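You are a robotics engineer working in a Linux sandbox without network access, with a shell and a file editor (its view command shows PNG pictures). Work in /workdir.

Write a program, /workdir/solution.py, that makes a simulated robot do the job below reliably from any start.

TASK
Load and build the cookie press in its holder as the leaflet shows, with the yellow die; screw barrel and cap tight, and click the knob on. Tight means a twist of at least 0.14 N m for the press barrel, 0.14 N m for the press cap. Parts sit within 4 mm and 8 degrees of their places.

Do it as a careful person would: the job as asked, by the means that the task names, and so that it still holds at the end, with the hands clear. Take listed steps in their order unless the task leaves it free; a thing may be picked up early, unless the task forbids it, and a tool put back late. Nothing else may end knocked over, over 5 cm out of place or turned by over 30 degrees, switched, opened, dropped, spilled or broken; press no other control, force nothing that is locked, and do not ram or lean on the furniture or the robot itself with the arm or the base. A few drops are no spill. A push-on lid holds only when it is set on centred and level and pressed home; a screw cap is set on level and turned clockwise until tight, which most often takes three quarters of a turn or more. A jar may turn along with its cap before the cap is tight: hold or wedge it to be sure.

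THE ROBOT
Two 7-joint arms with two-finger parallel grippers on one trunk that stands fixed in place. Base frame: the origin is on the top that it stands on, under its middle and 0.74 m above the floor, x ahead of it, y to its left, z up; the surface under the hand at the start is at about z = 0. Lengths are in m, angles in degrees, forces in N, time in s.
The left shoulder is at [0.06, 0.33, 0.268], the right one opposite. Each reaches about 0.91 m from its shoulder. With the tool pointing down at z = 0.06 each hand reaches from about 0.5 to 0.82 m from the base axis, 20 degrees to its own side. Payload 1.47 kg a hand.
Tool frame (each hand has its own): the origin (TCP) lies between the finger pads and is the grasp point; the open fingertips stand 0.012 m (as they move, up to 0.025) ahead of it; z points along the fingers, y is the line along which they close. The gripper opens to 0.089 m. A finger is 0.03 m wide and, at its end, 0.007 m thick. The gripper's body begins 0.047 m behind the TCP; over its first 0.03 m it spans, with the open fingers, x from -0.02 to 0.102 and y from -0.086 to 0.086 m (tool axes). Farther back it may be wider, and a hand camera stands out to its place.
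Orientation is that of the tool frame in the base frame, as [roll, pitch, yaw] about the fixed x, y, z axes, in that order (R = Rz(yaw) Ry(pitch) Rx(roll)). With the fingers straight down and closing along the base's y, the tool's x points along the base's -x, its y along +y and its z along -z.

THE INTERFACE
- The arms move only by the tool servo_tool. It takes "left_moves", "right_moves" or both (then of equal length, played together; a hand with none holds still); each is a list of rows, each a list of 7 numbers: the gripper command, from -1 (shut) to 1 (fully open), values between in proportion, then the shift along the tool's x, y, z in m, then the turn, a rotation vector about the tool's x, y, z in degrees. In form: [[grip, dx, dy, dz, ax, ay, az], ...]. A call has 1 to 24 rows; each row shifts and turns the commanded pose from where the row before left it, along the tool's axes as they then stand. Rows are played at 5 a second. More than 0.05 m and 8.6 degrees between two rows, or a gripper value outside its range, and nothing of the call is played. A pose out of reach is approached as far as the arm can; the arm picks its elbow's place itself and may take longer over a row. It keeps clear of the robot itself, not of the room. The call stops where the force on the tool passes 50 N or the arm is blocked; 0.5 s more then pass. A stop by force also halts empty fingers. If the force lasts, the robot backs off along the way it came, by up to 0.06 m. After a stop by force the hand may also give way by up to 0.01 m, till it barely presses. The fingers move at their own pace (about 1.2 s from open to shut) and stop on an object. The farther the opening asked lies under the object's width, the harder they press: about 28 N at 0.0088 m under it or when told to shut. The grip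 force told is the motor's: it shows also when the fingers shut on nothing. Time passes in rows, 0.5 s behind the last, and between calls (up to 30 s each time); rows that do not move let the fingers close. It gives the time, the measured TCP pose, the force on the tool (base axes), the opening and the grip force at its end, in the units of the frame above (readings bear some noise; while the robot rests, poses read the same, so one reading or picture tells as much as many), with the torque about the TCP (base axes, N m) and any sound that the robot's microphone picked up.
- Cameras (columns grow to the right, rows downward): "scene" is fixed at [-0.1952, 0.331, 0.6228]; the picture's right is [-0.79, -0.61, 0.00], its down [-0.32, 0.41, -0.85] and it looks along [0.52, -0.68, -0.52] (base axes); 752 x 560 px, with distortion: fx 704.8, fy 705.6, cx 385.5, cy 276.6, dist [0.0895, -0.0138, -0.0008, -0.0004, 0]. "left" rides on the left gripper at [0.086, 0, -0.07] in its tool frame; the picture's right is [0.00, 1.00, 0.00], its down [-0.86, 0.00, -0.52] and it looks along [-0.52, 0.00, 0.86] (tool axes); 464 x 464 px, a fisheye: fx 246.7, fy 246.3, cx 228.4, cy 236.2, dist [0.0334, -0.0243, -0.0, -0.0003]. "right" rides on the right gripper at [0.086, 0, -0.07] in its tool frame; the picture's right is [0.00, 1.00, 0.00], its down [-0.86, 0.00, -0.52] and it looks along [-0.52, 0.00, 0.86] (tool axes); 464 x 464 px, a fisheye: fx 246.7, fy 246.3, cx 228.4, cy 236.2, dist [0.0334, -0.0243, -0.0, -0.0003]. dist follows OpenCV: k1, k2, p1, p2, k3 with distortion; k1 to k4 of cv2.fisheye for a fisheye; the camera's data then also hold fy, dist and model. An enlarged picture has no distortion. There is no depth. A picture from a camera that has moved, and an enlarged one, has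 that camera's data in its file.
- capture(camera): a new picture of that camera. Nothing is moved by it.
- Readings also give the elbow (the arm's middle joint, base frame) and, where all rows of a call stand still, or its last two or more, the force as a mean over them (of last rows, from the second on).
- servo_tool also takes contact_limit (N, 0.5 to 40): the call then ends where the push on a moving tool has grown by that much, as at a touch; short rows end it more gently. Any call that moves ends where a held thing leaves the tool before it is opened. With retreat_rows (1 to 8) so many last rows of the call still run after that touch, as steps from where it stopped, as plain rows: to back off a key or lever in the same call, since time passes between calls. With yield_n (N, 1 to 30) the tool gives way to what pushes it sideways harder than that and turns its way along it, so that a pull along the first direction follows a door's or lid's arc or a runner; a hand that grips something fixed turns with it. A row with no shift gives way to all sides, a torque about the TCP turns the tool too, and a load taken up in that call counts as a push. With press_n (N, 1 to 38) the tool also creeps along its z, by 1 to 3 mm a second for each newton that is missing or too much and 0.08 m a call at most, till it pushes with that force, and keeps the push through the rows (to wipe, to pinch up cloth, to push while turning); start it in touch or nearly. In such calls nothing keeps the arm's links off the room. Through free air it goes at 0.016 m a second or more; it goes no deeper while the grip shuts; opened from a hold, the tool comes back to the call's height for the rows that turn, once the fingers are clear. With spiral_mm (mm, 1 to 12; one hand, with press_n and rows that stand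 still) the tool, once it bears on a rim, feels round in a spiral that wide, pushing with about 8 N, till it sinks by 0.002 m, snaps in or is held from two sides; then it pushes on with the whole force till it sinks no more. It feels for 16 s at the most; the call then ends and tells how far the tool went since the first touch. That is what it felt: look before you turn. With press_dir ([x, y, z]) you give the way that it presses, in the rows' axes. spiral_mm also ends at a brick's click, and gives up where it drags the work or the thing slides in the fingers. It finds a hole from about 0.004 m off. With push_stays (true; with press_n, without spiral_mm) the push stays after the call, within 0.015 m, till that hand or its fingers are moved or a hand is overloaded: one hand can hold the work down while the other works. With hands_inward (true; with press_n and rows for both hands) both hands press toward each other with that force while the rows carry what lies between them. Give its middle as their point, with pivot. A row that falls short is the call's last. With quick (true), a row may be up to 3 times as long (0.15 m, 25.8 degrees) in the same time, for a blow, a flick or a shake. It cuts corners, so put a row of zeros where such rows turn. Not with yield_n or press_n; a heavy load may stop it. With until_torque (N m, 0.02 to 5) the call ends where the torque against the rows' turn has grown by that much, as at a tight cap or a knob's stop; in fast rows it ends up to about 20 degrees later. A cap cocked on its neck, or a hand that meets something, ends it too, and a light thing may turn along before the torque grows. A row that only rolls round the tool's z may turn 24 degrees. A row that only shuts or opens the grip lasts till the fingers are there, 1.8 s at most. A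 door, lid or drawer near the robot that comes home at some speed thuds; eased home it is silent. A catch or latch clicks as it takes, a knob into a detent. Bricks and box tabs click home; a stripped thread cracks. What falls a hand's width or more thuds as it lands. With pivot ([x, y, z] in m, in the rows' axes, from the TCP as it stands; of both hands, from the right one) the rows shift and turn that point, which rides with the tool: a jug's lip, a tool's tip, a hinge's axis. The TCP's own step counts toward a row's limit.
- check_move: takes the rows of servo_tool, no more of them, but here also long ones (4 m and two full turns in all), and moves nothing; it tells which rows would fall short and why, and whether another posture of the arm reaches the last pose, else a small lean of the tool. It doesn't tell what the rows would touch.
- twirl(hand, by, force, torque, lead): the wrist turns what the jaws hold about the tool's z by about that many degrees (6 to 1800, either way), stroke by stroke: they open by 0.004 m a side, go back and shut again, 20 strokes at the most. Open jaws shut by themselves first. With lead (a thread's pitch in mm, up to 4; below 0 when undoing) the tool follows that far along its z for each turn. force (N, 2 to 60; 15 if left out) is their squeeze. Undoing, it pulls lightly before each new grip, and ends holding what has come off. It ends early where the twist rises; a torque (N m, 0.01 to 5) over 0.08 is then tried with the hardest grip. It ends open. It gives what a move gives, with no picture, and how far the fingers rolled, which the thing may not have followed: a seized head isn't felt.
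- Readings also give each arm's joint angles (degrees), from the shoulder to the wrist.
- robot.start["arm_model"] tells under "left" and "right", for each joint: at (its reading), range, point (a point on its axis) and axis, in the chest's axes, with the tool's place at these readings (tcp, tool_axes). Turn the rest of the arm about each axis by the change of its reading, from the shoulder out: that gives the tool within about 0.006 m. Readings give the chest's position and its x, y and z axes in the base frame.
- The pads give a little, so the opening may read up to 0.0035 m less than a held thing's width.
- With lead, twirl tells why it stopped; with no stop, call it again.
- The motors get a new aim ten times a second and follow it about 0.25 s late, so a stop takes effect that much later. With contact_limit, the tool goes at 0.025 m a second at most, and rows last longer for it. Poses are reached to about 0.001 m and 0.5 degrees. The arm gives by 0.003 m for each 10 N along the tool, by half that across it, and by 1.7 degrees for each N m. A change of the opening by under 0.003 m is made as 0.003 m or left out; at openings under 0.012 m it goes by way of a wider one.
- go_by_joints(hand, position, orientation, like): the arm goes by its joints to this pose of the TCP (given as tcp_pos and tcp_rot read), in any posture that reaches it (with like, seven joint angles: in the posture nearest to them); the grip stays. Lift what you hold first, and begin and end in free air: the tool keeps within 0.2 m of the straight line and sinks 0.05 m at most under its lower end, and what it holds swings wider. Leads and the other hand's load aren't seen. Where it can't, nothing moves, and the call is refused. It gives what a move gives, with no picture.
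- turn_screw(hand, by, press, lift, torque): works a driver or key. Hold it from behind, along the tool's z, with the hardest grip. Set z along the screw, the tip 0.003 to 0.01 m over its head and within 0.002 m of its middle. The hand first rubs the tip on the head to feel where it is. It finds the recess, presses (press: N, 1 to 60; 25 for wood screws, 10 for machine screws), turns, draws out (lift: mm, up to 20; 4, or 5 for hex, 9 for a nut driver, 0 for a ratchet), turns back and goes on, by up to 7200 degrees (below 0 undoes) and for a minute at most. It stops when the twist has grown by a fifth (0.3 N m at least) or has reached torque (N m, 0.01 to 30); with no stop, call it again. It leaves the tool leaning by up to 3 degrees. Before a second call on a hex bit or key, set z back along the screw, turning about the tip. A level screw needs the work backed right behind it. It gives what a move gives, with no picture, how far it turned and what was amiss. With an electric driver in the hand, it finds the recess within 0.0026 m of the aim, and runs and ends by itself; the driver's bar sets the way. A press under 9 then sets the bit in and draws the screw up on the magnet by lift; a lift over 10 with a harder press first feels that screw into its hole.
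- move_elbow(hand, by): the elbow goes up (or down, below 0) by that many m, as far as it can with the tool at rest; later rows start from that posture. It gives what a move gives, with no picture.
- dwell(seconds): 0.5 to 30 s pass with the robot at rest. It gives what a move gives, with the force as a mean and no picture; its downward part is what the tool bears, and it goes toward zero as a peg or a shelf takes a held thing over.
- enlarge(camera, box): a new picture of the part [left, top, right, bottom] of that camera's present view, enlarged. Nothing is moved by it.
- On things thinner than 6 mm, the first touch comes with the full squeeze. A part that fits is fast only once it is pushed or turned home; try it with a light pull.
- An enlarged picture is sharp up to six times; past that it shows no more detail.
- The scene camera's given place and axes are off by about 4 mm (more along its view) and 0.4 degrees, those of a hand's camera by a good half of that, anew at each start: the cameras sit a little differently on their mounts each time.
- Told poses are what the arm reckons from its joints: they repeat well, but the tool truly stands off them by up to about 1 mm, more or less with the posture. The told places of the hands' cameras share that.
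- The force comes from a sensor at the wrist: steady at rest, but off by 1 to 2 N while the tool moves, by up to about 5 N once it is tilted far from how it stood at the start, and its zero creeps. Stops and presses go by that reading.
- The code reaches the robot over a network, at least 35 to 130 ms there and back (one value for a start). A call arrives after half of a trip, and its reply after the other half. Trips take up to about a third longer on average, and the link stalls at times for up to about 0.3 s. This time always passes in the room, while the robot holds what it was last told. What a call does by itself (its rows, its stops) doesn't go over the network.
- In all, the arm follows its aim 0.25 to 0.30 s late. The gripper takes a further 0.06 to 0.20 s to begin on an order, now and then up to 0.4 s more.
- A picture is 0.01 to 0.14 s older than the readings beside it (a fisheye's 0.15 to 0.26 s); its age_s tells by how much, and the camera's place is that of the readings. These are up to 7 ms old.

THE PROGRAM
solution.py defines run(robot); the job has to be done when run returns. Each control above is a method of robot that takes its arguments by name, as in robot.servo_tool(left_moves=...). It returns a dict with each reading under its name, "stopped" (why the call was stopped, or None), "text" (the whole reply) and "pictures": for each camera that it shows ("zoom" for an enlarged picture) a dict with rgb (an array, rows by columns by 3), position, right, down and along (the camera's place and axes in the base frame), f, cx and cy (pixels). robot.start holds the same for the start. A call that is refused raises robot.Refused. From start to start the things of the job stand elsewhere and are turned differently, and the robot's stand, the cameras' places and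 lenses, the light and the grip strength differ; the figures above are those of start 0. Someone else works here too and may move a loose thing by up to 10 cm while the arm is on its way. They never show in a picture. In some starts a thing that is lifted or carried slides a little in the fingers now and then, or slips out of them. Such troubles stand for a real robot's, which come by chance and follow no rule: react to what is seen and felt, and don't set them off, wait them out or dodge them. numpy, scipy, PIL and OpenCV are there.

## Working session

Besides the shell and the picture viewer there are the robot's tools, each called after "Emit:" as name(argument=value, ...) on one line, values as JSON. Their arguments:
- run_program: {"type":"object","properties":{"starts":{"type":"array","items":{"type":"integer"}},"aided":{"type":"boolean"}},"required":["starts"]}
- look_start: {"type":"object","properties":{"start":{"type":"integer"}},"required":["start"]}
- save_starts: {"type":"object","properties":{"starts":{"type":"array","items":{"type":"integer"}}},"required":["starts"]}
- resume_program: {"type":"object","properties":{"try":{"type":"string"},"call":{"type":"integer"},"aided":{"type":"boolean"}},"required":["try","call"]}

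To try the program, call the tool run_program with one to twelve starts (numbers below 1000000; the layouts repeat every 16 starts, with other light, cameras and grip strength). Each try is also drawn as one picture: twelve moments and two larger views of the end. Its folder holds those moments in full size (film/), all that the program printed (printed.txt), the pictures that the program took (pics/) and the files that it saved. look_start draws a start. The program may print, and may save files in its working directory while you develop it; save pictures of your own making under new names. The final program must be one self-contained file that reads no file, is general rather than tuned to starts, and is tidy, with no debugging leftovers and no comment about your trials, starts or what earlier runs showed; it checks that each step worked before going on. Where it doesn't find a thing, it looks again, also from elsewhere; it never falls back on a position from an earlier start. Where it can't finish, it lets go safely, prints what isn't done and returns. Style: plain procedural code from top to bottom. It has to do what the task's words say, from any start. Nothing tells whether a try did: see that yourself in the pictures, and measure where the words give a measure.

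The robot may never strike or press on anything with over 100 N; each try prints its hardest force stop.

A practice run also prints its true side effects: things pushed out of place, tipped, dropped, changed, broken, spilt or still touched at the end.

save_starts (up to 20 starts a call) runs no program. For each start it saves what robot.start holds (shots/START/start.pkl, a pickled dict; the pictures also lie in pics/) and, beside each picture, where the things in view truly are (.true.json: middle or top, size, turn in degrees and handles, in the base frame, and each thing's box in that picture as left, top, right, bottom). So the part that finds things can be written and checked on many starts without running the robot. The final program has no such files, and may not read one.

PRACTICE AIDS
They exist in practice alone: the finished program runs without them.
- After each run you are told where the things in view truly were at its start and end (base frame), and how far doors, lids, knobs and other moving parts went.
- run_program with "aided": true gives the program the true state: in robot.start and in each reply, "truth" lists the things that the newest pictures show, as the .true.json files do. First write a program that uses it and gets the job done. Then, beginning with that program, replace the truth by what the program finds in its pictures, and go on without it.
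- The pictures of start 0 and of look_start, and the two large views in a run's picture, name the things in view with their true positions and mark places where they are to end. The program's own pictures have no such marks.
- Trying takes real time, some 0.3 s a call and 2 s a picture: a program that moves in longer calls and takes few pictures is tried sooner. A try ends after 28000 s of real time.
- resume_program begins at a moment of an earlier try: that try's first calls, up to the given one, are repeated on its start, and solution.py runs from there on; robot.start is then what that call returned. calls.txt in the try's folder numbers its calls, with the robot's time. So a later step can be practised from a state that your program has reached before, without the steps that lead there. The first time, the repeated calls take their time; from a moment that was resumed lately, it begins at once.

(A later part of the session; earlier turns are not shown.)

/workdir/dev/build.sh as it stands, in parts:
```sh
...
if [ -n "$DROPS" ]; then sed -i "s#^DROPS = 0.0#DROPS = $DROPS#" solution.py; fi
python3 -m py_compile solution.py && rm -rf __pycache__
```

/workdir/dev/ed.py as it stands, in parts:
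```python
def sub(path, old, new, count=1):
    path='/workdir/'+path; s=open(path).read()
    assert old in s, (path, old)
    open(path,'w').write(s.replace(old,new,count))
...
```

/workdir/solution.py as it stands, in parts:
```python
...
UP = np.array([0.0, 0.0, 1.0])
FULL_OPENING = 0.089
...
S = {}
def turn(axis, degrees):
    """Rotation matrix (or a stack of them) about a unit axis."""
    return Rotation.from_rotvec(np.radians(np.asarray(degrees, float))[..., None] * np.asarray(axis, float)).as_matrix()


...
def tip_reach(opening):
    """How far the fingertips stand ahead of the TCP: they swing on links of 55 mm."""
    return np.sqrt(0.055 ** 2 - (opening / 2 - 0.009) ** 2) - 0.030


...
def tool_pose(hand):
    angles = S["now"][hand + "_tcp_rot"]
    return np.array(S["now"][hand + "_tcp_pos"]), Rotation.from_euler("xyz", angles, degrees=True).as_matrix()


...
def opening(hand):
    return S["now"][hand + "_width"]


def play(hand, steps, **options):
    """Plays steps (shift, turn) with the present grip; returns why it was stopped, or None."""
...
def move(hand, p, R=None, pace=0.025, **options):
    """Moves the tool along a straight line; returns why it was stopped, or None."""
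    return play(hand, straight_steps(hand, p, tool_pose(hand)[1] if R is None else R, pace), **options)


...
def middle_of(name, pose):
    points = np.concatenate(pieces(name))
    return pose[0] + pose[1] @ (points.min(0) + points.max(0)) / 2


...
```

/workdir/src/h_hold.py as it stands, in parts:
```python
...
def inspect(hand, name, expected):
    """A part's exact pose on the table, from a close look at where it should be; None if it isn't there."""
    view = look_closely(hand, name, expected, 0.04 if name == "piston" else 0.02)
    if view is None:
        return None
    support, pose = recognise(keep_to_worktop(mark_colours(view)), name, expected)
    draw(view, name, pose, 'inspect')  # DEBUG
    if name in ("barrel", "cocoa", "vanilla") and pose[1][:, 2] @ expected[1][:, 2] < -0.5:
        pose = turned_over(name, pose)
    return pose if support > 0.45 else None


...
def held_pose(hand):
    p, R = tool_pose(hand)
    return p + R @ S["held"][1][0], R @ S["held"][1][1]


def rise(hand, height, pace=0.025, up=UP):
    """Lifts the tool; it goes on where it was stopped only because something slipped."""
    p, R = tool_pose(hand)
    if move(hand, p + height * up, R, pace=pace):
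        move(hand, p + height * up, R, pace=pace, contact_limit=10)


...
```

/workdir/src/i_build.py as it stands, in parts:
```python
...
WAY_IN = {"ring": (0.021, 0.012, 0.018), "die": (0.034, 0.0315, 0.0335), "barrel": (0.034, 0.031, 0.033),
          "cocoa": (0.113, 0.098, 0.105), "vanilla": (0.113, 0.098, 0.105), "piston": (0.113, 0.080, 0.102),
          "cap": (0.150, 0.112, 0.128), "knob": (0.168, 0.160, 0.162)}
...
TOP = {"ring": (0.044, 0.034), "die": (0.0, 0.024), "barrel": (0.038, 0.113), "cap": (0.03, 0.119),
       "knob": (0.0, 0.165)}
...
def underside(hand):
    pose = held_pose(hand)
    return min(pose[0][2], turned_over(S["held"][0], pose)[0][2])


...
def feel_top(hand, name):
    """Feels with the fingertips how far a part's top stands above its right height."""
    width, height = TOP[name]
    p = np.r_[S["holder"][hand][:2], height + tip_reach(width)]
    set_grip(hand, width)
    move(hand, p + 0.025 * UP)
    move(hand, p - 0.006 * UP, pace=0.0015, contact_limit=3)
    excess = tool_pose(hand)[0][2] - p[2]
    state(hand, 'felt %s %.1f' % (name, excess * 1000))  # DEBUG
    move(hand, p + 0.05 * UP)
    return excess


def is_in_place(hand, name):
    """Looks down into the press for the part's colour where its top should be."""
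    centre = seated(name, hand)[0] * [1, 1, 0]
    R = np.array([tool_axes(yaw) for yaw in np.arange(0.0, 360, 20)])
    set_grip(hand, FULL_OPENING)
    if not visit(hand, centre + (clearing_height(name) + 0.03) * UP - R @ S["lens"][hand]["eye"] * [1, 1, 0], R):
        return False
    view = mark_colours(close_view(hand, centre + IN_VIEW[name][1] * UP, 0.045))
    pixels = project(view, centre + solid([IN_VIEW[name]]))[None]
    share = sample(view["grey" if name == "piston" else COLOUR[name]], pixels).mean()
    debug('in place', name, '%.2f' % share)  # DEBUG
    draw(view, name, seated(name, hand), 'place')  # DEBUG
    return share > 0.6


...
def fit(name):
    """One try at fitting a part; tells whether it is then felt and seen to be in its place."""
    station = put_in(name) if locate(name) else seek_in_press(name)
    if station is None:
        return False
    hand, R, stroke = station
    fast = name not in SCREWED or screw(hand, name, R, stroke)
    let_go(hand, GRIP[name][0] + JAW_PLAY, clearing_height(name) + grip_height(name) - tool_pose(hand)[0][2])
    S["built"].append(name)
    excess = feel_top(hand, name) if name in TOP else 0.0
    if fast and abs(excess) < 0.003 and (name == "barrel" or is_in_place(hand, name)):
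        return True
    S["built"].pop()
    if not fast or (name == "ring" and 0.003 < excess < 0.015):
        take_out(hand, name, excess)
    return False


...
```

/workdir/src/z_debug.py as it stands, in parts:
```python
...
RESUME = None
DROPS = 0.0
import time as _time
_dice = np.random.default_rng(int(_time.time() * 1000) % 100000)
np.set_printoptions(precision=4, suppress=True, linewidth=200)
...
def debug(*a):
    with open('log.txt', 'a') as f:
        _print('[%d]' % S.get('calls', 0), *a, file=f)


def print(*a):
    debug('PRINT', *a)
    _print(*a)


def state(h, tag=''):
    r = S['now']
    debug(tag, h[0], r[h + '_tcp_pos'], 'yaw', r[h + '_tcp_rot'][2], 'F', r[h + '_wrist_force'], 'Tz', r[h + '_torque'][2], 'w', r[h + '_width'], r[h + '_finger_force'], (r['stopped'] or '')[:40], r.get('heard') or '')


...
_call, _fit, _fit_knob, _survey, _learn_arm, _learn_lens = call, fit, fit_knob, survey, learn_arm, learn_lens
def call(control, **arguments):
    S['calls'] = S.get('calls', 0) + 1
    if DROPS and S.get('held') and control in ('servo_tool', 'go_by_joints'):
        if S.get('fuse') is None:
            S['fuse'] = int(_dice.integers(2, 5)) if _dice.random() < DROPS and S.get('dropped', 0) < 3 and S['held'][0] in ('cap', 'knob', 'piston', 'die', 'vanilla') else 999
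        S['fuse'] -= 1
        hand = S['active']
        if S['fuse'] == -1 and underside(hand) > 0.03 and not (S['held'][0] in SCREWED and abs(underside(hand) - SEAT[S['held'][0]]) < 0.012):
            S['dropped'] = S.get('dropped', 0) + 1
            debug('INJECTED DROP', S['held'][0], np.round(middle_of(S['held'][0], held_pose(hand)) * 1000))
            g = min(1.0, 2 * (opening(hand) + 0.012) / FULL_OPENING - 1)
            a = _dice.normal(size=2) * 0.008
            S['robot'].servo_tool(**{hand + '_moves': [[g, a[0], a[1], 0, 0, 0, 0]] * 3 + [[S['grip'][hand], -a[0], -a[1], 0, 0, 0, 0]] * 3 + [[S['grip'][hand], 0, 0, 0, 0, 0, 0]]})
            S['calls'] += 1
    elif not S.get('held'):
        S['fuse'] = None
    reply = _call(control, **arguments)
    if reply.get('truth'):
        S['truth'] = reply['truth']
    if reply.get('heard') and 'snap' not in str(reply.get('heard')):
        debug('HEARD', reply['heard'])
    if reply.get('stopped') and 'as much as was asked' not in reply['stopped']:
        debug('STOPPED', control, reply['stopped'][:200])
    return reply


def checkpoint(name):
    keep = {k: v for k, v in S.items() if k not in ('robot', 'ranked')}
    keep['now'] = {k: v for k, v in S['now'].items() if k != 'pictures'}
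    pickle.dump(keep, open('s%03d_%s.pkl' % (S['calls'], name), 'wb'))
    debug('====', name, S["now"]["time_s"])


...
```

```bash
cd /workdir; ls runs/048_start324/pics | tail -5; cat runs/048_start324/printed.txt | tail -5; ls runs/048_start324/pics | sed -n 30,50p; sed -n 110,263p src/g_plan.py
```

```text
600_right.png
602_right.json
602_right.png
604_right.json
604_right.png
Looking for the die
Looking for the die
Looking for the die
Looking for the die
Not fitted: die, barrel, cocoa, vanilla, piston, cap, knob
046_zoom.png
055_zoom.json
055_zoom.png
057_zoom.json
057_zoom.png
060_zoom.json
060_zoom.png
062_zoom.json
062_zoom.png
066_zoom.json
066_zoom.png
085_zoom.json
085_zoom.png
103_zoom.json
103_zoom.png
106_zoom.json
106_zoom.png
124_zoom.json
124_zoom.png
131_right.json
131_right.png
        return heading(pose[1][:, 2]) + np.array([0.0, 180.0])
    return heading(pose[1][:, 0]) + np.arange(0.0, 360, 60 if name == "ring" else 15)


def grasp_point(name, pose, R, tilt, lowest, bite):
    """How deep the pads can cover a part, up to bite, and the TCP's place for it. The fingertips keep above
    the height lowest, also when the part is set down again after a tilt about the jaws' line."""
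    width, _, stretch, _ = GRIP[name]
    tip, middle = tip_reach(width), np.mean(stretch)
    axis = (np.linspace(*stretch, 7)[:, None] - middle) * (R.T @ pose[1][:, 2])
    across, along = np.arange(-0.012, 0.0125, 0.002), np.arange(-0.03, -0.005, 0.0005)
    shifts = np.stack(np.meshgrid(across, [0.0], along), -1).reshape(-1, 3)
    on_pad = axis - shifts[:, None]
    depth = np.minimum(0.015 - np.abs(on_pad[..., 0]), tip - on_pad[..., 2])
    cover = np.clip(depth, 0, bite).mean(1) - 0.01 * np.linalg.norm(shifts - [0, 0, 2 * bite - tip], axis=1)
    for swing in (np.eye(3), turn(-R[:, 1], tilt)):
        origin, axes = on_table(name, pose[0], swing @ pose[1])
        up = (swing @ R)[2]
        cover[origin[2] + middle * axes[2, 2] + shifts @ up + tip * up[2] - 0.015 * abs(up[0]) < lowest] = -1
    return cover.max(), pose[0] + middle * pose[1][:, 2] + R @ shifts[np.argmax(cover)]


def plan_grasps(name, pose, grasps, hands, jaw_play=JAW_PLAY, slanting=False):
    """The ways to take a part by grasps (merit, p, R, tilt to come), best first. The hand comes straight
    down, or slanting along its fingers."""
    plans = []
    width, posts = GRIP[name][0] + jaw_play, all_posts(without=name)
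    for hand in hands if grasps else ():
        merits, p, R, tilts = (np.array(column) for column in zip(*grasps))
        up = -R[:, :, 2] if slanting else np.tile(UP, (len(R), 1))
        ways = ways_down(hand, p, R, width, posts, up=up)
        tops = [way[2] for way in ways]
        rooms = clearance(hand, tops, hand_balls(FULL_OPENING), posts, resting_arm(hand)) if ways else []
        for (merit, k, q), room in zip(ways, rooms):
            plans.append({"merit": merit + merits[k] + 0.003 * (hand == S["active"]), "hand": hand, "q": q, "up": up[k],
                          "width": width, "looking": FULL_OPENING if room > 0 else width, "tilt": tilts[k],
                          "hold": (R[k].T @ (pose[0] - p[k]), R[k].T @ pose[1])})
    return sorted(plans, key=lambda plan: -plan["merit"])


def plan_fitting_grasps(name, pose, hands):
    """The ways to take an upright part from straight above, as it is held for fitting."""
    p = pose[0] + (GRIP[name][3] + tip_reach(GRIP[name][0])) * UP
    grasps = [(0.0, p, tool_axes(yaw), 0.0) for yaw in grasp_yaws(name, pose)]
    return plan_grasps(name, pose, grasps, hands) if is_upright(pose) else []


def plan_moving_grasps(name, pose, righting=False, slanting=False, cramped=False, lowest=0.002):
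    """The ways to take a part so as to set it down elsewhere; when righting, a quarter turn nearer to upright.

    Where it is cramped, the jaws are barely open, take it with their very tips and may lie almost level.
    """
    grasps, most = [], 68 if cramped else 61
    for yaw in grasp_yaws(name, pose):
        slant = np.degrees(np.arctan2(pose[1][:, 2] @ turn(UP, yaw)[:, 0], pose[1][2, 2]))
        either_way = name in ("cocoa", "vanilla") or abs(slant) > 135
        for tilt in (0.0,) if not righting else (90.0, -90.0) if either_way else (-slant,):
            for lean in np.arange(-67.5, 61, 7.5):
                R = tool_axes(yaw, lean)
                cover, p = grasp_point(name, pose, R, tilt, lowest, 0.002 if cramped else 0.005)
                if max(abs(lean), abs(lean + tilt)) < most and cover > 0.0007:
                    grasps.append((2 * cover - 2e-4 * max(abs(lean), abs(lean + tilt)), p, R, tilt))
    return plan_grasps(name, pose, grasps, HANDS, 0.007 if cramped else JAW_PLAY, slanting)


def free_spots(name):
    """Places with room round them, well away from the walls and the arms' feet, best first."""
    cells = GRID[::5, ::5][S["worktop"][::5, ::5]]
    points = cells[:, None]
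    room = np.minimum(gap_to_posts(points, np.zeros(1), all_posts(name)), gap_to_room(points, np.zeros(1)) - 0.04)
    for foot in [S["arm"][hand]["foot"] for hand in HANDS] + [np.zeros(3)]:
        room = np.minimum(room, np.linalg.norm(cells - foot, axis=1) - 0.13)
    away = np.linalg.norm(cells[:, :2] - S["holder"]["right"][:2], axis=1)
    merit = np.where((room > 0.04) & (cells[:, 0] > 0.12), np.minimum(room, 0.07) - 0.05 * away, -1)
    spots = []
    while merit.max() > -1 and len(spots) < 14:
        spots.append(cells[np.argmax(merit)])
        merit[np.linalg.norm(cells - spots[-1], axis=1) < 0.045] = -1
    return spots


def settled(name, R):
    """The attitude in which a part that was set down with these axes comes to rest."""
    if abs(R[2, 2]) < 0.9:
        return turn(UP, heading(R[:, 2]) + 90) @ turn([1, 0, 0], LYING_TILT.get(name, 90.0))
    upright = R[2, 2] > 0 or name in ("cocoa", "vanilla")
    return turn(UP, heading(R[:, 0])) @ turn([1, 0, 0], 0.0 if upright else 180.0)


def ways_to_set_down(hand, name, hold, lean, suits):
    """Yields ways to set a held part on a free spot with the tool at this lean: upright in a pose that
    suits, or else so that it can be righted from there."""
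    R = np.array([tool_axes(yaw, lean) for yaw in np.arange(0.0, 360, 20)])
    for spot in free_spots(name):
        p = np.array([on_table(name, spot, axes @ hold[1])[0] for axes in R]) - R @ hold[0]
        ways = {k: q for _, k, q in reversed(ways_down(hand, p, R, GRIP[name][0] + JAW_PLAY, all_posts(without=name)))}
        for k in sorted(ways, key=lambda k: np.abs(ways[k] - posture(hand)) @ [1, 1, 1, 1, 1, 1, 0.4]):
            pose = on_table(name, spot, settled(name, R[k] @ hold[1]))
            if suits(pose) if is_upright(pose) else plan_moving_grasps(name, pose, righting=True):
                yield {"q": ways[k], "p": p[k], "R": R[k], "pose": pose}
                break
            if is_upright(pose):
                break


def feet():
    return [(*foot[:2], 0.07, 0.3) for foot in [S["arm"][hand]["foot"] for hand in HANDS] + [np.zeros(3)]]


def plan_drag(name):
    """A way to draw a part toward open table with the shut fingertips on its top: (hand, posture, p, R, shift)."""
    pose, posts = S["things"][name], all_posts(without=name)
    balls, body = part_balls(name, pose), BODY[name] @ pose[1].T + pose[0]
    shifts = DRAG * turn(UP, np.arange(0.0, 360, 15))[:, :, 0]
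    room, radii = 0.0, balls[:, 3]
    for share in (0.5, 1, 1.5):
        moved = balls[:, :3] + share * shifts[:, None]
        room += np.minimum(gap_to_posts(moved, radii, posts + feet()), gap_to_room(moved, radii)).clip(-1, 0.04)
    shift = shifts[np.argmax(room - 0.1 * np.linalg.norm(body.mean(0) + shifts - seated(name)[0], axis=1))]
    leans = np.repeat([0.0, 20, -20, -40, -60, -75], 24)
    R = np.array([tool_axes(15.0 * k, lean) for k, lean in enumerate(leans)])
    tips = tip_reach(0.0) * R[:, :, 2] + 0.015 * np.sign(leans)[:, None] * R[:, :, 0]
    p = np.r_[body.mean(0)[:2], body[:, 2].max()] - tips
    plans = []
    for hand in HANDS:
        starts, middles, ends = (ways_down(hand, p + share * shift, R, 0.0, posts, (0, 0.04, 0.08), up=-R[:, :, 2])
                                 for share in (0, 0.5, 1))
        clear = {way[1] for way in middles} & {way[1] for way in ends}
        plans += [(merit - 2e-4 * abs(leans[k] - 5), hand, q, p[k], R[k], shift)
                  for merit, k, q in starts if k in clear]
    return max(plans, key=lambda plan: plan[0])[1:] if plans else None


def lean_of(R):
    return np.degrees(np.arctan2(-R[2, 0], -R[2, 2]))


def plan_staging(name, suits):
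    """A grasp and a set-down that bring a part nearer to standing upright in a pose that suits.

    Where there is no room to right it, it is only moved, at need in a cramped grasp that keeps above its neighbours.
    """
    pose = S["things"][name]
    manners = [{"righting": True}, {}, {"slanting": True}, {"cramped": True}, {"cramped": True, "slanting": True},
               {"cramped": True, "lowest": 0.017}]
    for manner in manners[1:] if is_upright(pose) else manners:
        tried = set()
        for plan in plan_moving_grasps(name, pose, **manner):
            lean = lean_of(pose[1] @ plan["hold"][1].T) + plan["tilt"]
            if (plan["hand"], round(lean)) not in tried:
                tried.add((plan["hand"], round(lean)))
                if any(ways_to_set_down(plan["hand"], name, plan["hold"], lean, suits)):
                    return dict(plan, lean=lean)
    return None
```

View /workdir/runs/048_start324/film.png

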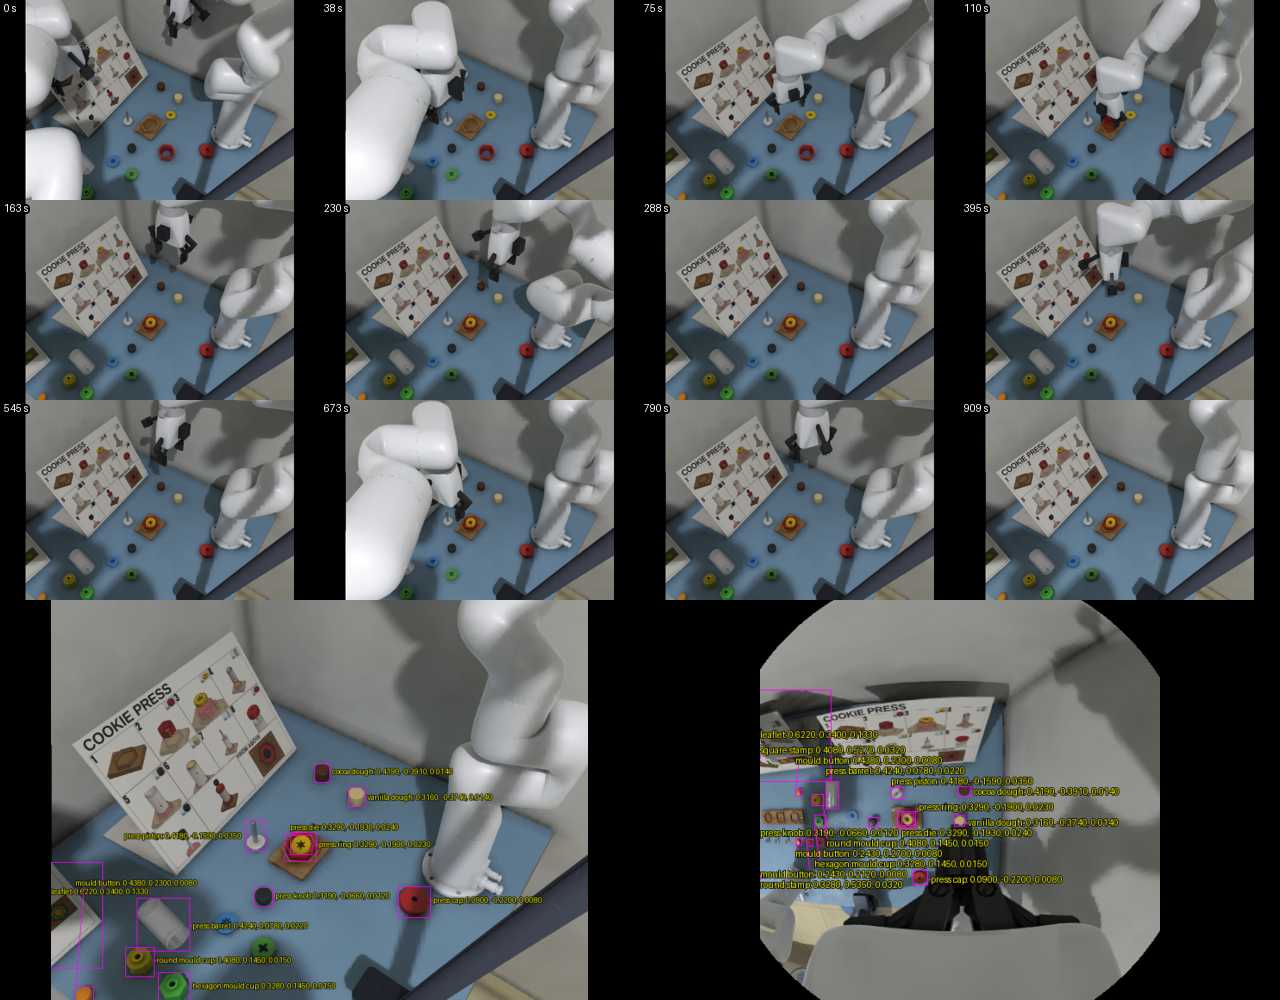

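```bash
cd /workdir; grep "inspect die" runs/048_start320/log.txt | cut -c1-140 | head -20; echo; cat runs/04[2-8]*/log.txt | grep "inspect die score" | awk '{print $5, $7}' | sort -n | head -30; cat runs/04[2-8]*/log.txt | grep -A3 "pick die" | grep gripped | awk '{print $(NF-1)}' | sort | uniq -c; ls runs/048_start320/*inspect_die*
```

```text
[130] inspect die score 0.91 support 0.88 [367.5 -63.6   4. ] up 1.0
[130]    truth inspect die error [-0.5  0.4  0. ] tilt 0 yaw 123.0 
[481] inspect die score 0.74 support 0.52 [413.1 135.7   4. ] up 1.0
[481] inspect die score 0.74 support 0.52 [413.1 135.7   4. ] up 1.0
[481]    truth inspect die error [ 70.1 125.7   0. ] tilt 0 yaw -90.0 
[484] inspect die score 0.85 support 0.57 [412.7 137.5   4. ] up 1.0
[484] inspect die score 0.85 support 0.57 [412.7 137.5   4. ] up 1.0
[484]    truth inspect die error [ 69.7 127.5   0. ] tilt 0 yaw -90.0 
[558] inspect die score 0.85 support 0.62 [ 308.  -319.6    4. ] up 1.0
[558] inspect die score 0.85 support 0.62 [ 308.  -319.6    4. ] up 1.0
[558]    truth inspect die error [ -24.  -128.6  -21. ] tilt 157 yaw 9.0 

0.74 0.52
0.74 0.52
0.79 0.83
0.82 0.86
0.83 0.85
0.85 0.57
0.85 0.57
0.85 0.62
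0.85 0.62
0.89 0.83
0.89 0.83
0.89 0.85
0.89 0.89
0.90 0.84
0.90 0.84
0.90 0.84
0.90 0.84
0.90 0.86
0.90 0.86
0.90 0.86
0.90 0.86
0.90 0.87
0.90 0.87
0.90 0.88
0.90 0.88
0.90 0.88
0.90 0.88
0.90 0.91
0.91 0.82
0.91 0.82
      2 0.0
     12 0.0403
      5 0.0404
      1 0.0405
      1 0.0406
      9 0.0407
     18 0.0408
      5 0.0409
runs/048_start320/d130_inspect_die.jpg
runs/048_start320/d130_inspect_die.pkl
runs/048_start320/d481_inspect_die.jpg
runs/048_start320/d481_inspect_die.pkl
runs/048_start320/d484_inspect_die.jpg
runs/048_start320/d484_inspect_die.pkl
runs/048_start320/d558_inspect_die.jpg
runs/048_start320/d558_inspect_die.pkl
```

```bash
cd /workdir; cat runs/0[2-4]*/log.txt | grep "inspect [a-z]* score" | awk '{print $3, $7}' | python3 -c "
import sys,collections
d=collections.defaultdict(list)
for l in sys.stdin:
    n,s=l.split(); d[n].append(float(s))
import numpy as np
print(sorted(d['die'])[:30], len(d['die']))
"; python3 - <<'E'
import cv2, numpy as np
ims=[cv2.resize(cv2.imread('/workdir/runs/048_start320/'+f),(320,320)) for f in ['d130_inspect_die.jpg','d481_inspect_die.jpg','d484_inspect_die.jpg','d558_inspect_die.jpg']]
cv2.imwrite('/tmp/m.png',np.hstack(ims))
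E
```

```text
[0.52, 0.52, 0.57, 0.57, 0.62, 0.62, 0.78, 0.79, 0.82, 0.82, 0.82, 0.83, 0.83, 0.83, 0.83, 0.83, 0.83, 0.83, 0.83, 0.83, 0.83, 0.84, 0.84, 0.84, 0.84, 0.84, 0.84, 0.85, 0.85, 0.85] 106
```

View /tmp/m.png

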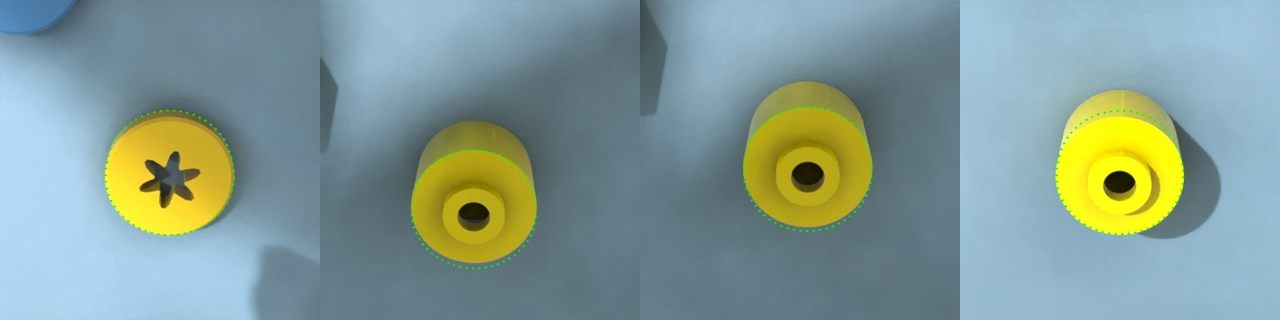

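```bash
cd /workdir; cp -r src src_048; python3 - <<'E'
exec(open('/workdir/dev/ed.py').read())
sub('src/h_hold.py','''    return pose if support > 0.45 else None
''','''    # A taller yellow thing can look much like the die, so its outline has to fit closely.
    return pose if support > (0.74 if name == "die" else 0.45) else None
''')
sub('src/i_build.py','''def is_in_place(hand, name):''','''def stir_die(hand):
    """Works a die that lies cocked in the ring toward its seat, in small circles of the fingertips on it."""
    p, R = np.r_[S["holder"][hand][:2], TOP["die"][1] + tip_reach(0.0)], tool_pose(hand)[1]
    if move(hand, p, R, pace=0.0015, contact_limit=3):
        around = np.arange(0.0, 1081, 30)
        path = 0.004 * np.minimum(1, np.minimum(around, around[::-1]) / 180)[:, None] * turn(UP, around)[:, :, 0]
        play(hand, [np.r_[step, 0, 0, 0] for step in np.diff(path, axis=0)], press_n=4)
        state(hand, 'stirred %.1f' % ((tool_pose(hand)[0] - p)[2] * 1000))  # DEBUG
    rise(hand, 0.04)


def is_in_place(hand, name):''')
sub('src/i_build.py','''    excess = feel_top(hand, name) if name in TOP else 0.0
''','''    excess = feel_top(hand, name) if name in TOP else 0.0
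    for _ in range(3):
        if name == "die" and excess > 0.003:
            stir_die(hand)
            excess = feel_top(hand, name)
''')
sub('src/i_build.py','''    move(hand, p + 0.025 * UP)
    move(hand, p - 0.006 * UP, pace=0.0015, contact_limit=3)
    excess''','''    move(hand, p + 0.04 * UP)
    move(hand, p - 0.006 * UP, pace=0.0015, contact_limit=3)
    excess''')
sub('src/z_debug.py','''DROPS = 0.0
''','''DROPS = 0.0
UNTIL = None
''')
sub('src/z_debug.py','''    elif not S.get('held'):
        S['fuse'] = None
''','''    elif not S.get('held'):
        S['fuse'] = None
    if UNTIL and S.get('held') and S['held'][0] == UNTIL and control == 'servo_tool' and not S.get('dropped'):
        hand = S['active']
        if np.linalg.norm(held_pose(hand)[0][:2] - S['holder'][hand][:2]) < 0.01 and (_dice.random() < 0.5 or underside(hand) < WAY_IN[UNTIL][0] + 0.03):
            S['dropped'] = 1
            debug('INJECTED DROP', S['held'][0], np.round(middle_of(S['held'][0], held_pose(hand)) * 1000))
            g = min(1.0, 2 * (opening(hand) + 0.012) / FULL_OPENING - 1)
            a = _dice.normal(size=2) * 0.005
            S['robot'].servo_tool(**{hand + '_moves': [[S['grip'][hand], a[0], a[1], 0, 0, 0, 0]] + [[g, 0, 0, 0, 0, 0, 0]] * 5 + [[S['grip'][hand], -a[0], -a[1], 0, 0, 0, 0]] + [[S['grip'][hand], 0, 0, 0, 0, 0, 0]] * 3})
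            S['calls'] += 1
''')
sub('src/z_debug.py','''    checkpoint(name)
    return _fit(name)
''','''    if UNTIL in S['built'] or (UNTIL and S['looks'] >= 9):
        raise RuntimeError('until')
    checkpoint(name)
    return _fit(name)
''')
E
sed -i 's#^python3 -m py_compile#if [ -n "$UNTIL" ]; then sed -i "s/^UNTIL = None/UNTIL = '"'"'$UNTIL'"'"'/" solution.py; fi\npython3 -m py_compile#' dev/build.sh; cat dev/build.sh; UNTIL=die dev/build.sh; grep -n "^UNTIL\|^DROPS\|^RESUME" solution.py; grep -n "def tip_reach" -A6 src/*.py
```

```text
#!/bin/bash
# usage: [DROPS=0.3] dev/build.sh [run/state.pkl]
cd /workdir; cat src/*.py > solution.py
if [ -n "$1" ]; then sed -i "s#^RESUME = None#RESUME = '$1'#" solution.py; fi
if [ -n "$DROPS" ]; then sed -i "s#^DROPS = 0.0#DROPS = $DROPS#" solution.py; fi
if [ -n "$UNTIL" ]; then sed -i "s/^UNTIL = None/UNTIL = '$UNTIL'/" solution.py; fi
python3 -m py_compile solution.py && rm -rf __pycache__
1995:RESUME = None
1996:DROPS = 0.0
1997:UNTIL = 'die'
src/b_arm.py:80:def tip_reach(opening):
src/b_arm.py-81-    """How far the fingertips stand ahead of the TCP: they swing on links of 55 mm."""
src/b_arm.py-82-    return np.sqrt(0.055 ** 2 - (opening / 2 - 0.009) ** 2) - 0.030
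src/b_arm.py-83-
src/b_arm.py-84-
src/b_arm.py-85-def hand_balls(opening):
src/b_arm.py-86-    """The gripper as balls (x, y, z, radius) in the tool frame; the first 18 are the fingers' ends."""
```

Emit:
run_program(starts=[320,321,322,323,324,325,326,328], aided=true)

```text
start 320: the program ran to its end; ended at 337 s after 224 calls; force stops 0; side effects: none; picture: runs/049_start320/film.png
truly, at the start (base frame, m): press ring middle [0.185, -0.293, 0.011], turned -126.0 degrees; press die middle [0.368, -0.064, 0.004], turned 123.0 degrees; cocoa dough middle [0.19, -0.15, 0.014], turned -85.0 degrees; vanilla dough middle [0.412, -0.24, 0.014], turned -43.0 degrees; press piston middle [0.399, -0.316, 0.035], turned -55.0 degrees; press barrel middle [0.457, 0.0, 0.022], turned 82.0 degrees; press cap middle [0.436, -0.16, 0.008], turned 4.0 degrees; press knob middle [0.142, -0.44, 0.012], turned -118.0 degrees; press die middle [0.343, 0.01, 0.004], turned -90.0 degrees; leaflet middle [0.625, -0.188, 0.133], turned -90.0 degrees; round mould cup middle [0.408, 0.145, 0.015], turned -90.0 degrees; hexagon mould cup middle [0.328, 0.145, 0.015], turned -106.0 degrees; press die middle [0.258, 0.01, 0.004], turned -90.0 degrees; mould button middle [0.438, 0.23, 0.008], turned -90.0 degrees; square mould cup middle [0.248, 0.153, 0.015], turned -98.0 degrees; mould button middle [0.243, 0.212, 0.008], turned -90.0 degrees
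truly, at the end (base frame, m): press ring middle [0.328, -0.19, 0.023], turned -30.0 degrees; press die middle [0.329, -0.19, 0.02], turned 131.0 degrees; cocoa dough middle [0.19, -0.15, 0.014], turned -85.0 degrees; vanilla dough middle [0.412, -0.24, 0.014], turned -43.0 degrees; press piston middle [0.399, -0.316, 0.035], turned -55.0 degrees; press barrel middle [0.457, 0.0, 0.022], turned 82.0 degrees; press cap middle [0.436, -0.16, 0.008], turned 4.0 degrees; press knob middle [0.142, -0.44, 0.012], turned -118.0 degrees; leaflet middle [0.625, -0.188, 0.133], turned -90.0 degrees; press die middle [0.343, 0.01, 0.004], turned -90.0 degrees; press die middle [0.258, 0.01, 0.004], turned -90.0 degrees; hexagon mould cup middle [0.328, 0.145, 0.015], turned -106.0 degrees; round mould cup middle [0.408, 0.145, 0.015], turned -90.0 degrees
The die has slipped out
Looking for the die
Looking for the die
Looking for the die
Had to stop: until
Not fitted: barrel, cocoa, vanilla, piston, cap, knob

start 321: the program ran to its end; ended at 345 s after 233 calls; force stops 0; side effects: none; picture: runs/049_start321/film.png
truly, at the start (base frame, m): press ring middle [0.216, -0.12, 0.011], turned -14.0 degrees; press die middle [0.305, -0.337, 0.004], turned -10.0 degrees; cocoa dough middle [0.418, -0.476, 0.014], turned 169.0 degrees; vanilla dough middle [0.229, -0.229, 0.014], turned 7.0 degrees; press piston middle [0.298, -0.492, 0.035], turned -47.0 degrees; press barrel middle [0.464, -0.187, 0.022], turned -6.0 degrees; press cap middle [0.386, -0.36, 0.008], turned 16.0 degrees; press knob middle [0.392, -0.094, 0.012], turned -23.0 degrees; press die middle [0.343, 0.01, 0.004], turned -90.0 degrees; leaflet middle [0.622, -0.19,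 0.133], turned -90.0 degrees; round mould cup middle [0.408, 0.145, 0.015], turned -90.0 degrees; press die middle [0.258, 0.01, 0.004], turned -90.0 degrees; hexagon mould cup middle [0.328, 0.145, 0.015], turned -106.0 degrees; mould button middle [0.438, 0.23, 0.008], turned -90.0 degrees; square mould cup middle [0.248, 0.153, 0.015], turned -98.0 degrees; mould button middle [0.243, 0.212, 0.008], turned -90.0 degrees
truly, at the end (base frame, m): press ring middle [0.328, -0.191, 0.023], turned -30.0 degrees; press die middle [0.328, -0.191, 0.02], turned -10.0 degrees; cocoa dough middle [0.418, -0.476, 0.014], turned 169.0 degrees; vanilla dough middle [0.229, -0.229, 0.014], turned 7.0 degrees; press piston middle [0.298, -0.492, 0.035], turned -47.0 degrees; press barrel middle [0.464, -0.187, 0.022], turned -6.0 degrees; press cap middle [0.386, -0.36, 0.008], turned 16.0 degrees; press knob middle [0.392, -0.094, 0.012], turned -23.0 degrees; press die middle [0.258, 0.01, 0.004], turned -90.0 degrees; press die middle [0.343, 0.01, 0.004], turned -90.0 degrees; hexagon mould cup middle [0.328, 0.145, 0.015], turned -106.0 degrees; square mould cup middle [0.248, 0.153, 0.015], turned -98.0 degrees; round mould cup middle [0.408, 0.145, 0.015], turned -90.0 degrees; leaflet middle [0.622, 0.34, 0.133], turned -90.0 degrees; mould button middle [0.438, 0.23, 0.008], turned -90.0 degrees; leaflet middle [0.622, -0.19, 0.133], turned -90.0 degrees
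Missed the die
Looking for the die
The die has slipped out
Looking for the die
Looking for the die
Looking for the die
Had to stop: until
Not fitted: barrel, cocoa, vanilla, piston, cap, knob

start 322: the program ran to its end; ended at 757 s after 449 calls; force stops 0; side effects: none; picture: runs/049_start322/film.png
truly, at the start (base frame, m): press ring middle [0.16, -0.442, 0.011], turned -18.0 degrees; press die middle [0.283, -0.394, 0.004], turned 157.0 degrees; cocoa dough middle [0.43, -0.28, 0.014], turned -14.0 degrees; vanilla dough middle [0.359, -0.458, 0.014], turned 14.0 degrees; press piston middle [0.142, -0.259, 0.035], turned 35.0 degrees; press barrel middle [0.417, -0.182, 0.022], turned 83.0 degrees; press cap middle [0.389, -0.56, 0.008], turned 155.0 degrees; press knob middle [0.419, -0.378, 0.012], turned 19.0 degrees; round mould cup middle [0.408, 0.045, 0.015], turned -90.0 degrees; hexagon mould cup middle [0.328, 0.045, 0.015], turned -106.0 degrees; press die middle [0.343, -0.09, 0.004], turned -90.0 degrees; mould button middle [0.438, 0.13, 0.008], turned -90.0 degrees; press die middle [0.258, -0.09, 0.004], turned -90.0 degrees; square mould cup middle [0.248, 0.053, 0.015], turned -98.0 degrees; leaflet middle [0.614, -0.295, 0.133], turned -90.0 degrees; leaflet middle [0.622, 0.24, 0.133], turned -90.0 degrees
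truly, at the end (base frame, m): press ring middle [0.329, -0.29, 0.023], turned 90.0 degrees; press die middle [0.329, -0.291, 0.02], turned 120.0 degrees; cocoa dough middle [0.43, -0.28, 0.014], turned -14.0 degrees; vanilla dough middle [0.359, -0.458, 0.014], turned 14.0 degrees; press piston middle [0.142, -0.259, 0.035], turned 35.0 degrees; press barrel middle [0.417, -0.182, 0.022], turned 83.0 degrees; press cap middle [0.389, -0.56, 0.008], turned 155.0 degrees; press knob middle [0.419, -0.378, 0.012], turned 19.0 degrees; press die middle [0.258, -0.09, 0.004], turned -90.0 degrees; press die middle [0.343, -0.09, 0.004], turned -90.0 degrees; hexagon mould cup middle [0.328, 0.045, 0.015], turned -106.0 degrees; square mould cup middle [0.248, 0.053, 0.015], turned -98.0 degrees; round mould cup middle [0.408, 0.045, 0.015], turned -90.0 degrees; leaflet middle [0.614, -0.295, 0.133], turned -90.0 degrees; mould button middle [0.243, 0.112, 0.008], turned -90.0 degrees; mould button middle [0.438, 0.13, 0.008], turned -90.0 degrees
The die has slipped out
Looking for the die
Looking for the die
Looking for the die
Looking for the die
Looking for the die
Looking for the die
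Looking for the die
Looking for the die
Looking for the die
Had to stop: until
Not fitted: barrel, cocoa, vanilla, piston, cap, knob

start 323: the program ran to its end; ended at 778 s after 469 calls; force stops 0; side effects: none; picture: runs/049_start323/film.png
truly, at the start (base frame, m): press ring middle [0.361, -0.457, 0.011], turned 60.0 degrees; press die middle [0.42, -0.227, 0.004], turned -25.0 degrees; cocoa dough middle [0.197, -0.366, 0.014], turned 43.0 degrees; vanilla dough middle [0.466, -0.484, 0.014], turned 154.0 degrees; press piston middle [0.274, -0.413, 0.035], turned 18.0 degrees; press barrel middle [0.44, -0.35, 0.022], turned -164.0 degrees; press cap middle [0.315, -0.176, 0.008], turned -60.0 degrees; press knob middle [0.134, -0.427, 0.012], turned -107.0 degrees; round mould cup middle [0.408, 0.045, 0.015], turned -90.0 degrees; press die middle [0.343, -0.09, 0.004], turned -90.0 degrees; hexagon mould cup middle [0.328, 0.045, 0.015], turned -106.0 degrees; mould button middle [0.438, 0.13, 0.008], turned -90.0 degrees; press die middle [0.258, -0.09, 0.004], turned -90.0 degrees; leaflet middle [0.622, -0.29, 0.133], turned -90.0 degrees; square mould cup middle [0.248, 0.053, 0.015], turned -98.0 degrees; mould button middle [0.243, 0.112, 0.008], turned -90.0 degrees
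truly, at the end (base frame, m): press ring middle [0.327, -0.29, 0.023], turned 90.0 degrees; press die middle [0.327, -0.289, 0.02], turned -29.0 degrees; cocoa dough middle [0.197, -0.366, 0.014], turned 43.0 degrees; vanilla dough middle [0.466, -0.484, 0.014], turned 154.0 degrees; press piston middle [0.274, -0.413, 0.035], turned 18.0 degrees; press barrel middle [0.44, -0.35, 0.022], turned -164.0 degrees; press cap middle [0.315, -0.176, 0.008], turned -60.0 degrees; press knob middle [0.134, -0.427, 0.012], turned -107.0 degrees; press die middle [0.258, -0.09, 0.004], turned -90.0 degrees; press die middle [0.343, -0.09, 0.004], turned -90.0 degrees; hexagon mould cup middle [0.328, 0.045, 0.015], turned -106.0 degrees; square mould cup middle [0.248, 0.053, 0.015], turned -98.0 degrees; round mould cup middle [0.408, 0.045, 0.015], turned -90.0 degrees; leaflet middle [0.622, -0.29, 0.133], turned -90.0 degrees; mould button middle [0.243, 0.112, 0.008], turned -90.0 degrees; mould button middle [0.438, 0.13, 0.008], turned -90.0 degrees
The die has slipped out
Looking for the die
Looking for the die
Looking for the die
Looking for the die
Looking for the die
Looking for the die
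Looking for the die
Looking for the die
Looking for the die
Looking for the die
Looking for the die
Had to stop: until
Not fitted: barrel, cocoa, vanilla, piston, cap, knob

start 324: the program ran to its end; ended at 529 s after 357 calls; force stops 0; side effects: none; picture: runs/049_start324/film.png
truly, at the start (base frame, m): press ring middle [0.206, -0.125, 0.011], turned -94.0 degrees; press die middle [0.295, -0.284, 0.004], turned 19.0 degrees; cocoa dough middle [0.419, -0.391, 0.014], turned 144.0 degrees; vanilla dough middle [0.316, -0.374, 0.014], turned -115.0 degrees; press piston middle [0.418, -0.159, 0.035], turned 175.0 degrees; press barrel middle [0.424, 0.078, 0.022], turned 172.0 degrees; press cap middle [0.09, -0.22, 0.008], turned 94.0 degrees; press knob middle [0.319, -0.066, 0.012], turned -6.0 degrees; leaflet middle [0.602, -0.214, 0.133], turned -86.0 degrees; press die middle [0.343, 0.01, 0.004], turned -90.0 degrees; round mould cup middle [0.408, 0.145, 0.015], turned -90.0 degrees; hexagon mould cup middle [0.328, 0.145, 0.015], turned -106.0 degrees; press die middle [0.258, 0.01, 0.004], turned -90.0 degrees; mould button middle [0.438, 0.23, 0.008], turned -90.0 degrees; square mould cup middle [0.248, 0.153, 0.015], turned -98.0 degrees; leaflet middle [0.622, 0.34, 0.133], turned -90.0 degrees
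truly, at the end (base frame, m): press ring middle [0.327, -0.19, 0.023], turned -90.0 degrees; press die middle [0.343, -0.226, 0.028], turned 41.0 degrees; cocoa dough middle [0.419, -0.391, 0.014], turned 144.0 degrees; vanilla dough middle [0.316, -0.374, 0.014], turned -115.0 degrees; press piston middle [0.418, -0.159, 0.035], turned 175.0 degrees; press barrel middle [0.424, 0.078, 0.022], turned 172.0 degrees; press cap middle [0.09, -0.22, 0.008], turned 94.0 degrees; press knob middle [0.319, -0.066, 0.012], turned -6.0 degrees; press die middle [0.343, 0.01, 0.004], turned -90.0 degrees; press die middle [0.258, 0.01, 0.004], turned -90.0 degrees; leaflet middle [0.602, -0.214, 0.133], turned -86.0 degrees; hexagon mould cup middle [0.328, 0.145, 0.015], turned -106.0 degrees; round mould cup middle [0.408, 0.145, 0.015], turned -90.0 degrees; square mould cup middle [0.248, 0.153, 0.015], turned -98.0 degrees; mould button middle [0.243, 0.212, 0.008], turned -90.0 degrees; mould button middle [0.438, 0.23, 0.008], turned -90.0 degrees
The die has slipped out
Looking for the die
Looking for the die
Looking for the die
Looking for the die
Looking for the die
Looking for the die
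Looking for the die
Looking for the die
Looking for the die
Had to stop: until
Not fitted: die, barrel, cocoa, vanilla, piston, cap, knob

start 325: the program ran to its end; ended at 394 s after 252 calls; force stops 1, the hardest at 50 N; side effects: none; picture: runs/049_start325/film.png
truly, at the start (base frame, m): press ring middle [0.189, -0.07, 0.011], turned -123.0 degrees; press die middle [0.181, -0.31, 0.004], turned 64.0 degrees; cocoa dough middle [0.458, -0.259, 0.014], turned 133.0 degrees; vanilla dough middle [0.279, -0.399, 0.014], turned -164.0 degrees; press piston middle [0.452, -0.331, 0.035], turned -34.0 degrees; press barrel middle [0.301, -0.072, 0.022], turned 72.0 degrees; press cap middle [0.358, -0.43, 0.008], turned -169.0 degrees; press knob middle [0.441, -0.038, 0.012], turned -160.0 degrees; leaflet middle [0.603, -0.192, 0.133], turned -90.0 degrees; round mould cup middle [0.408, 0.145, 0.015], turned -90.0 degrees; press die middle [0.343, 0.01, 0.004], turned -90.0 degrees; hexagon mould cup middle [0.328, 0.145, 0.015], turned -106.0 degrees; mould button middle [0.438, 0.23, 0.008], turned -90.0 degrees; press die middle [0.258, 0.01, 0.004], turned -90.0 degrees; leaflet middle [0.622, 0.34, 0.133], turned -90.0 degrees; square mould cup middle [0.248, 0.153, 0.015], turned -98.0 degrees
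truly, at the end (base frame, m): press ring middle [0.328, -0.191, 0.023], turned -150.0 degrees; press die middle [0.328, -0.191, 0.02], turned 29.0 degrees; cocoa dough middle [0.458, -0.259, 0.014], turned 133.0 degrees; vanilla dough middle [0.279, -0.399, 0.014], turned -164.0 degrees; press piston middle [0.452, -0.331, 0.035], turned -34.0 degrees; press barrel middle [0.301, -0.072, 0.022], turned 72.0 degrees; press cap middle [0.358, -0.43, 0.008], turned -169.0 degrees; press knob middle [0.441, -0.038, 0.012], turned -160.0 degrees; press die middle [0.258, 0.01, 0.004], turned -90.0 degrees; press die middle [0.343, 0.01, 0.004], turned -90.0 degrees; hexagon mould cup middle [0.328, 0.145, 0.015], turned -106.0 degrees; square mould cup middle [0.248, 0.153, 0.015], turned -98.0 degrees; round mould cup middle [0.408, 0.145, 0.015], turned -90.0 degrees; leaflet middle [0.603, -0.192, 0.133], turned -90.0 degrees; leaflet middle [0.622, 0.34, 0.133], turned -90.0 degrees; mould button middle [0.438, 0.23, 0.008], turned -90.0 degrees
The die has slipped out
Looking for the die
Looking for the die
Looking for the die
Had to stop: until
Not fitted: barrel, cocoa, vanilla, piston, cap, knob

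start 326: the program ran to its end; ended at 365 s after 228 calls; force stops 0; side effects: none; picture: runs/049_start326/film.png
truly, at the start (base frame, m): press ring middle [0.376, 0.081, 0.011], turned -56.0 degrees; press die middle [0.246, -0.017, 0.004], turned 32.0 degrees; cocoa dough middle [0.141, -0.128, 0.014], turned 84.0 degrees; vanilla dough middle [0.275, -0.44, 0.014], turned -123.0 degrees; press piston middle [0.357, -0.309, 0.035], turned 135.0 degrees; press barrel middle [0.393, -0.225, 0.022], turned -149.0 degrees; press cap middle [0.405, -0.127, 0.008], turned 128.0 degrees; press knob middle [0.337, 0.0, 0.012], turned 51.0 degrees; leaflet middle [0.572, -0.14, 0.133], turned -90.0 degrees; round mould cup middle [0.358, 0.195, 0.015], turned -90.0 degrees; press die middle [0.293, 0.06, 0.004], turned -90.0 degrees; hexagon mould cup middle [0.278, 0.195, 0.015], turned -106.0 degrees; mould button middle [0.388, 0.28, 0.008], turned -90.0 degrees; press die middle [0.208, 0.06, 0.004], turned -90.0 degrees; leaflet middle [0.572, 0.39, 0.133], turned -90.0 degrees; square mould cup middle [0.198, 0.203, 0.015], turned -98.0 degrees
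truly, at the end (base frame, m): press ring middle [0.278, -0.141, 0.023], turned -90.0 degrees; press die middle [0.278, -0.141, 0.02], turned -18.0 degrees; cocoa dough middle [0.141, -0.128, 0.014], turned 84.0 degrees; vanilla dough middle [0.275, -0.44, 0.014], turned -123.0 degrees; press piston middle [0.357, -0.309, 0.035], turned 135.0 degrees; press barrel middle [0.393, -0.225, 0.022], turned -149.0 degrees; press cap middle [0.405, -0.127, 0.008], turned 128.0 degrees; press knob middle [0.337, 0.0, 0.012], turned 51.0 degrees; press die middle [0.208, 0.06, 0.004], turned -90.0 degrees; press die middle [0.293, 0.06, 0.004], turned -90.0 degrees; leaflet middle [0.572, -0.14, 0.133], turned -90.0 degrees; hexagon mould cup middle [0.278, 0.195, 0.015], turned -106.0 degrees; square mould cup middle [0.198, 0.203, 0.015], turned -98.0 degrees; round mould cup middle [0.358, 0.195, 0.015], turned -90.0 degrees
The die has slipped out
Looking for the die
Looking for the die
Looking for the die
Had to stop: until
Not fitted: barrel, cocoa, vanilla, piston, cap, knob

start 328: the program ran to its end; ended at 383 s after 261 calls; force stops 0; side effects: none; picture: runs/049_start328/film.png
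truly, at the start (base frame, m): press ring middle [0.135, -0.089, 0.011], turned 139.0 degrees; press die middle [0.331, -0.189, 0.004], turned -52.0 degrees; cocoa dough middle [0.366, -0.119, 0.014], turned 126.0 degrees; vanilla dough middle [0.247, -0.048, 0.014], turned 165.0 degrees; press piston middle [0.212, -0.297, 0.035], turned -79.0 degrees; press barrel middle [0.34, 0.064, 0.022], turned 100.0 degrees; press cap middle [0.029, -0.125, 0.008], turned 84.0 degrees; press knob middle [0.285, -0.489, 0.012], turned 4.0 degrees; leaflet middle [0.524, -0.185, 0.133], turned -90.0 degrees; press die middle [0.243, 0.01, 0.004], turned -90.0 degrees; round mould cup middle [0.308, 0.145, 0.015], turned -90.0 degrees; hexagon mould cup middle [0.228, 0.145, 0.015], turned -106.0 degrees; mould button middle [0.338, 0.23, 0.008], turned -90.0 degrees; press die middle [0.158, 0.01, 0.004], turned -90.0 degrees; leaflet middle [0.522, 0.34, 0.133], turned -90.0 degrees; square mould cup middle [0.148, 0.153, 0.015], turned -98.0 degrees
truly, at the end (base frame, m): press ring middle [0.229, -0.19, 0.023], turned 150.0 degrees; press die middle [0.228, -0.189, 0.02], turned -56.0 degrees; cocoa dough middle [0.366, -0.119, 0.014], turned 126.0 degrees; vanilla dough middle [0.247, -0.048, 0.014], turned 165.0 degrees; press piston middle [0.212, -0.297, 0.035], turned -79.0 degrees; press barrel middle [0.34, 0.064, 0.022], turned 100.0 degrees; press cap middle [0.029, -0.125, 0.008], turned 84.0 degrees; press knob middle [0.285, -0.489, 0.012], turned 4.0 degrees; press die middle [0.243, 0.01, 0.004], turned -90.0 degrees; press die middle [0.158, 0.01, 0.004], turned -90.0 degrees; leaflet middle [0.522, 0.34, 0.133], turned -90.0 degrees; hexagon mould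 cup middle [0.228, 0.145, 0.015], turned -106.0 degrees; round mould cup middle [0.308, 0.145, 0.015], turned -90.0 degrees; leaflet middle [0.524, -0.185, 0.133], turned -90.0 degrees; square mould cup middle [0.148, 0.153, 0.015], turned -98.0 degrees; mould button middle [0.338, 0.23, 0.008], turned -90.0 degrees
The die has slipped out
Looking for the die
Looking for the die
Looking for the die
Looking for the die
Looking for the die
Had to stop: until
Not fitted: barrel, cocoa, vanilla, piston, cap, knob
```

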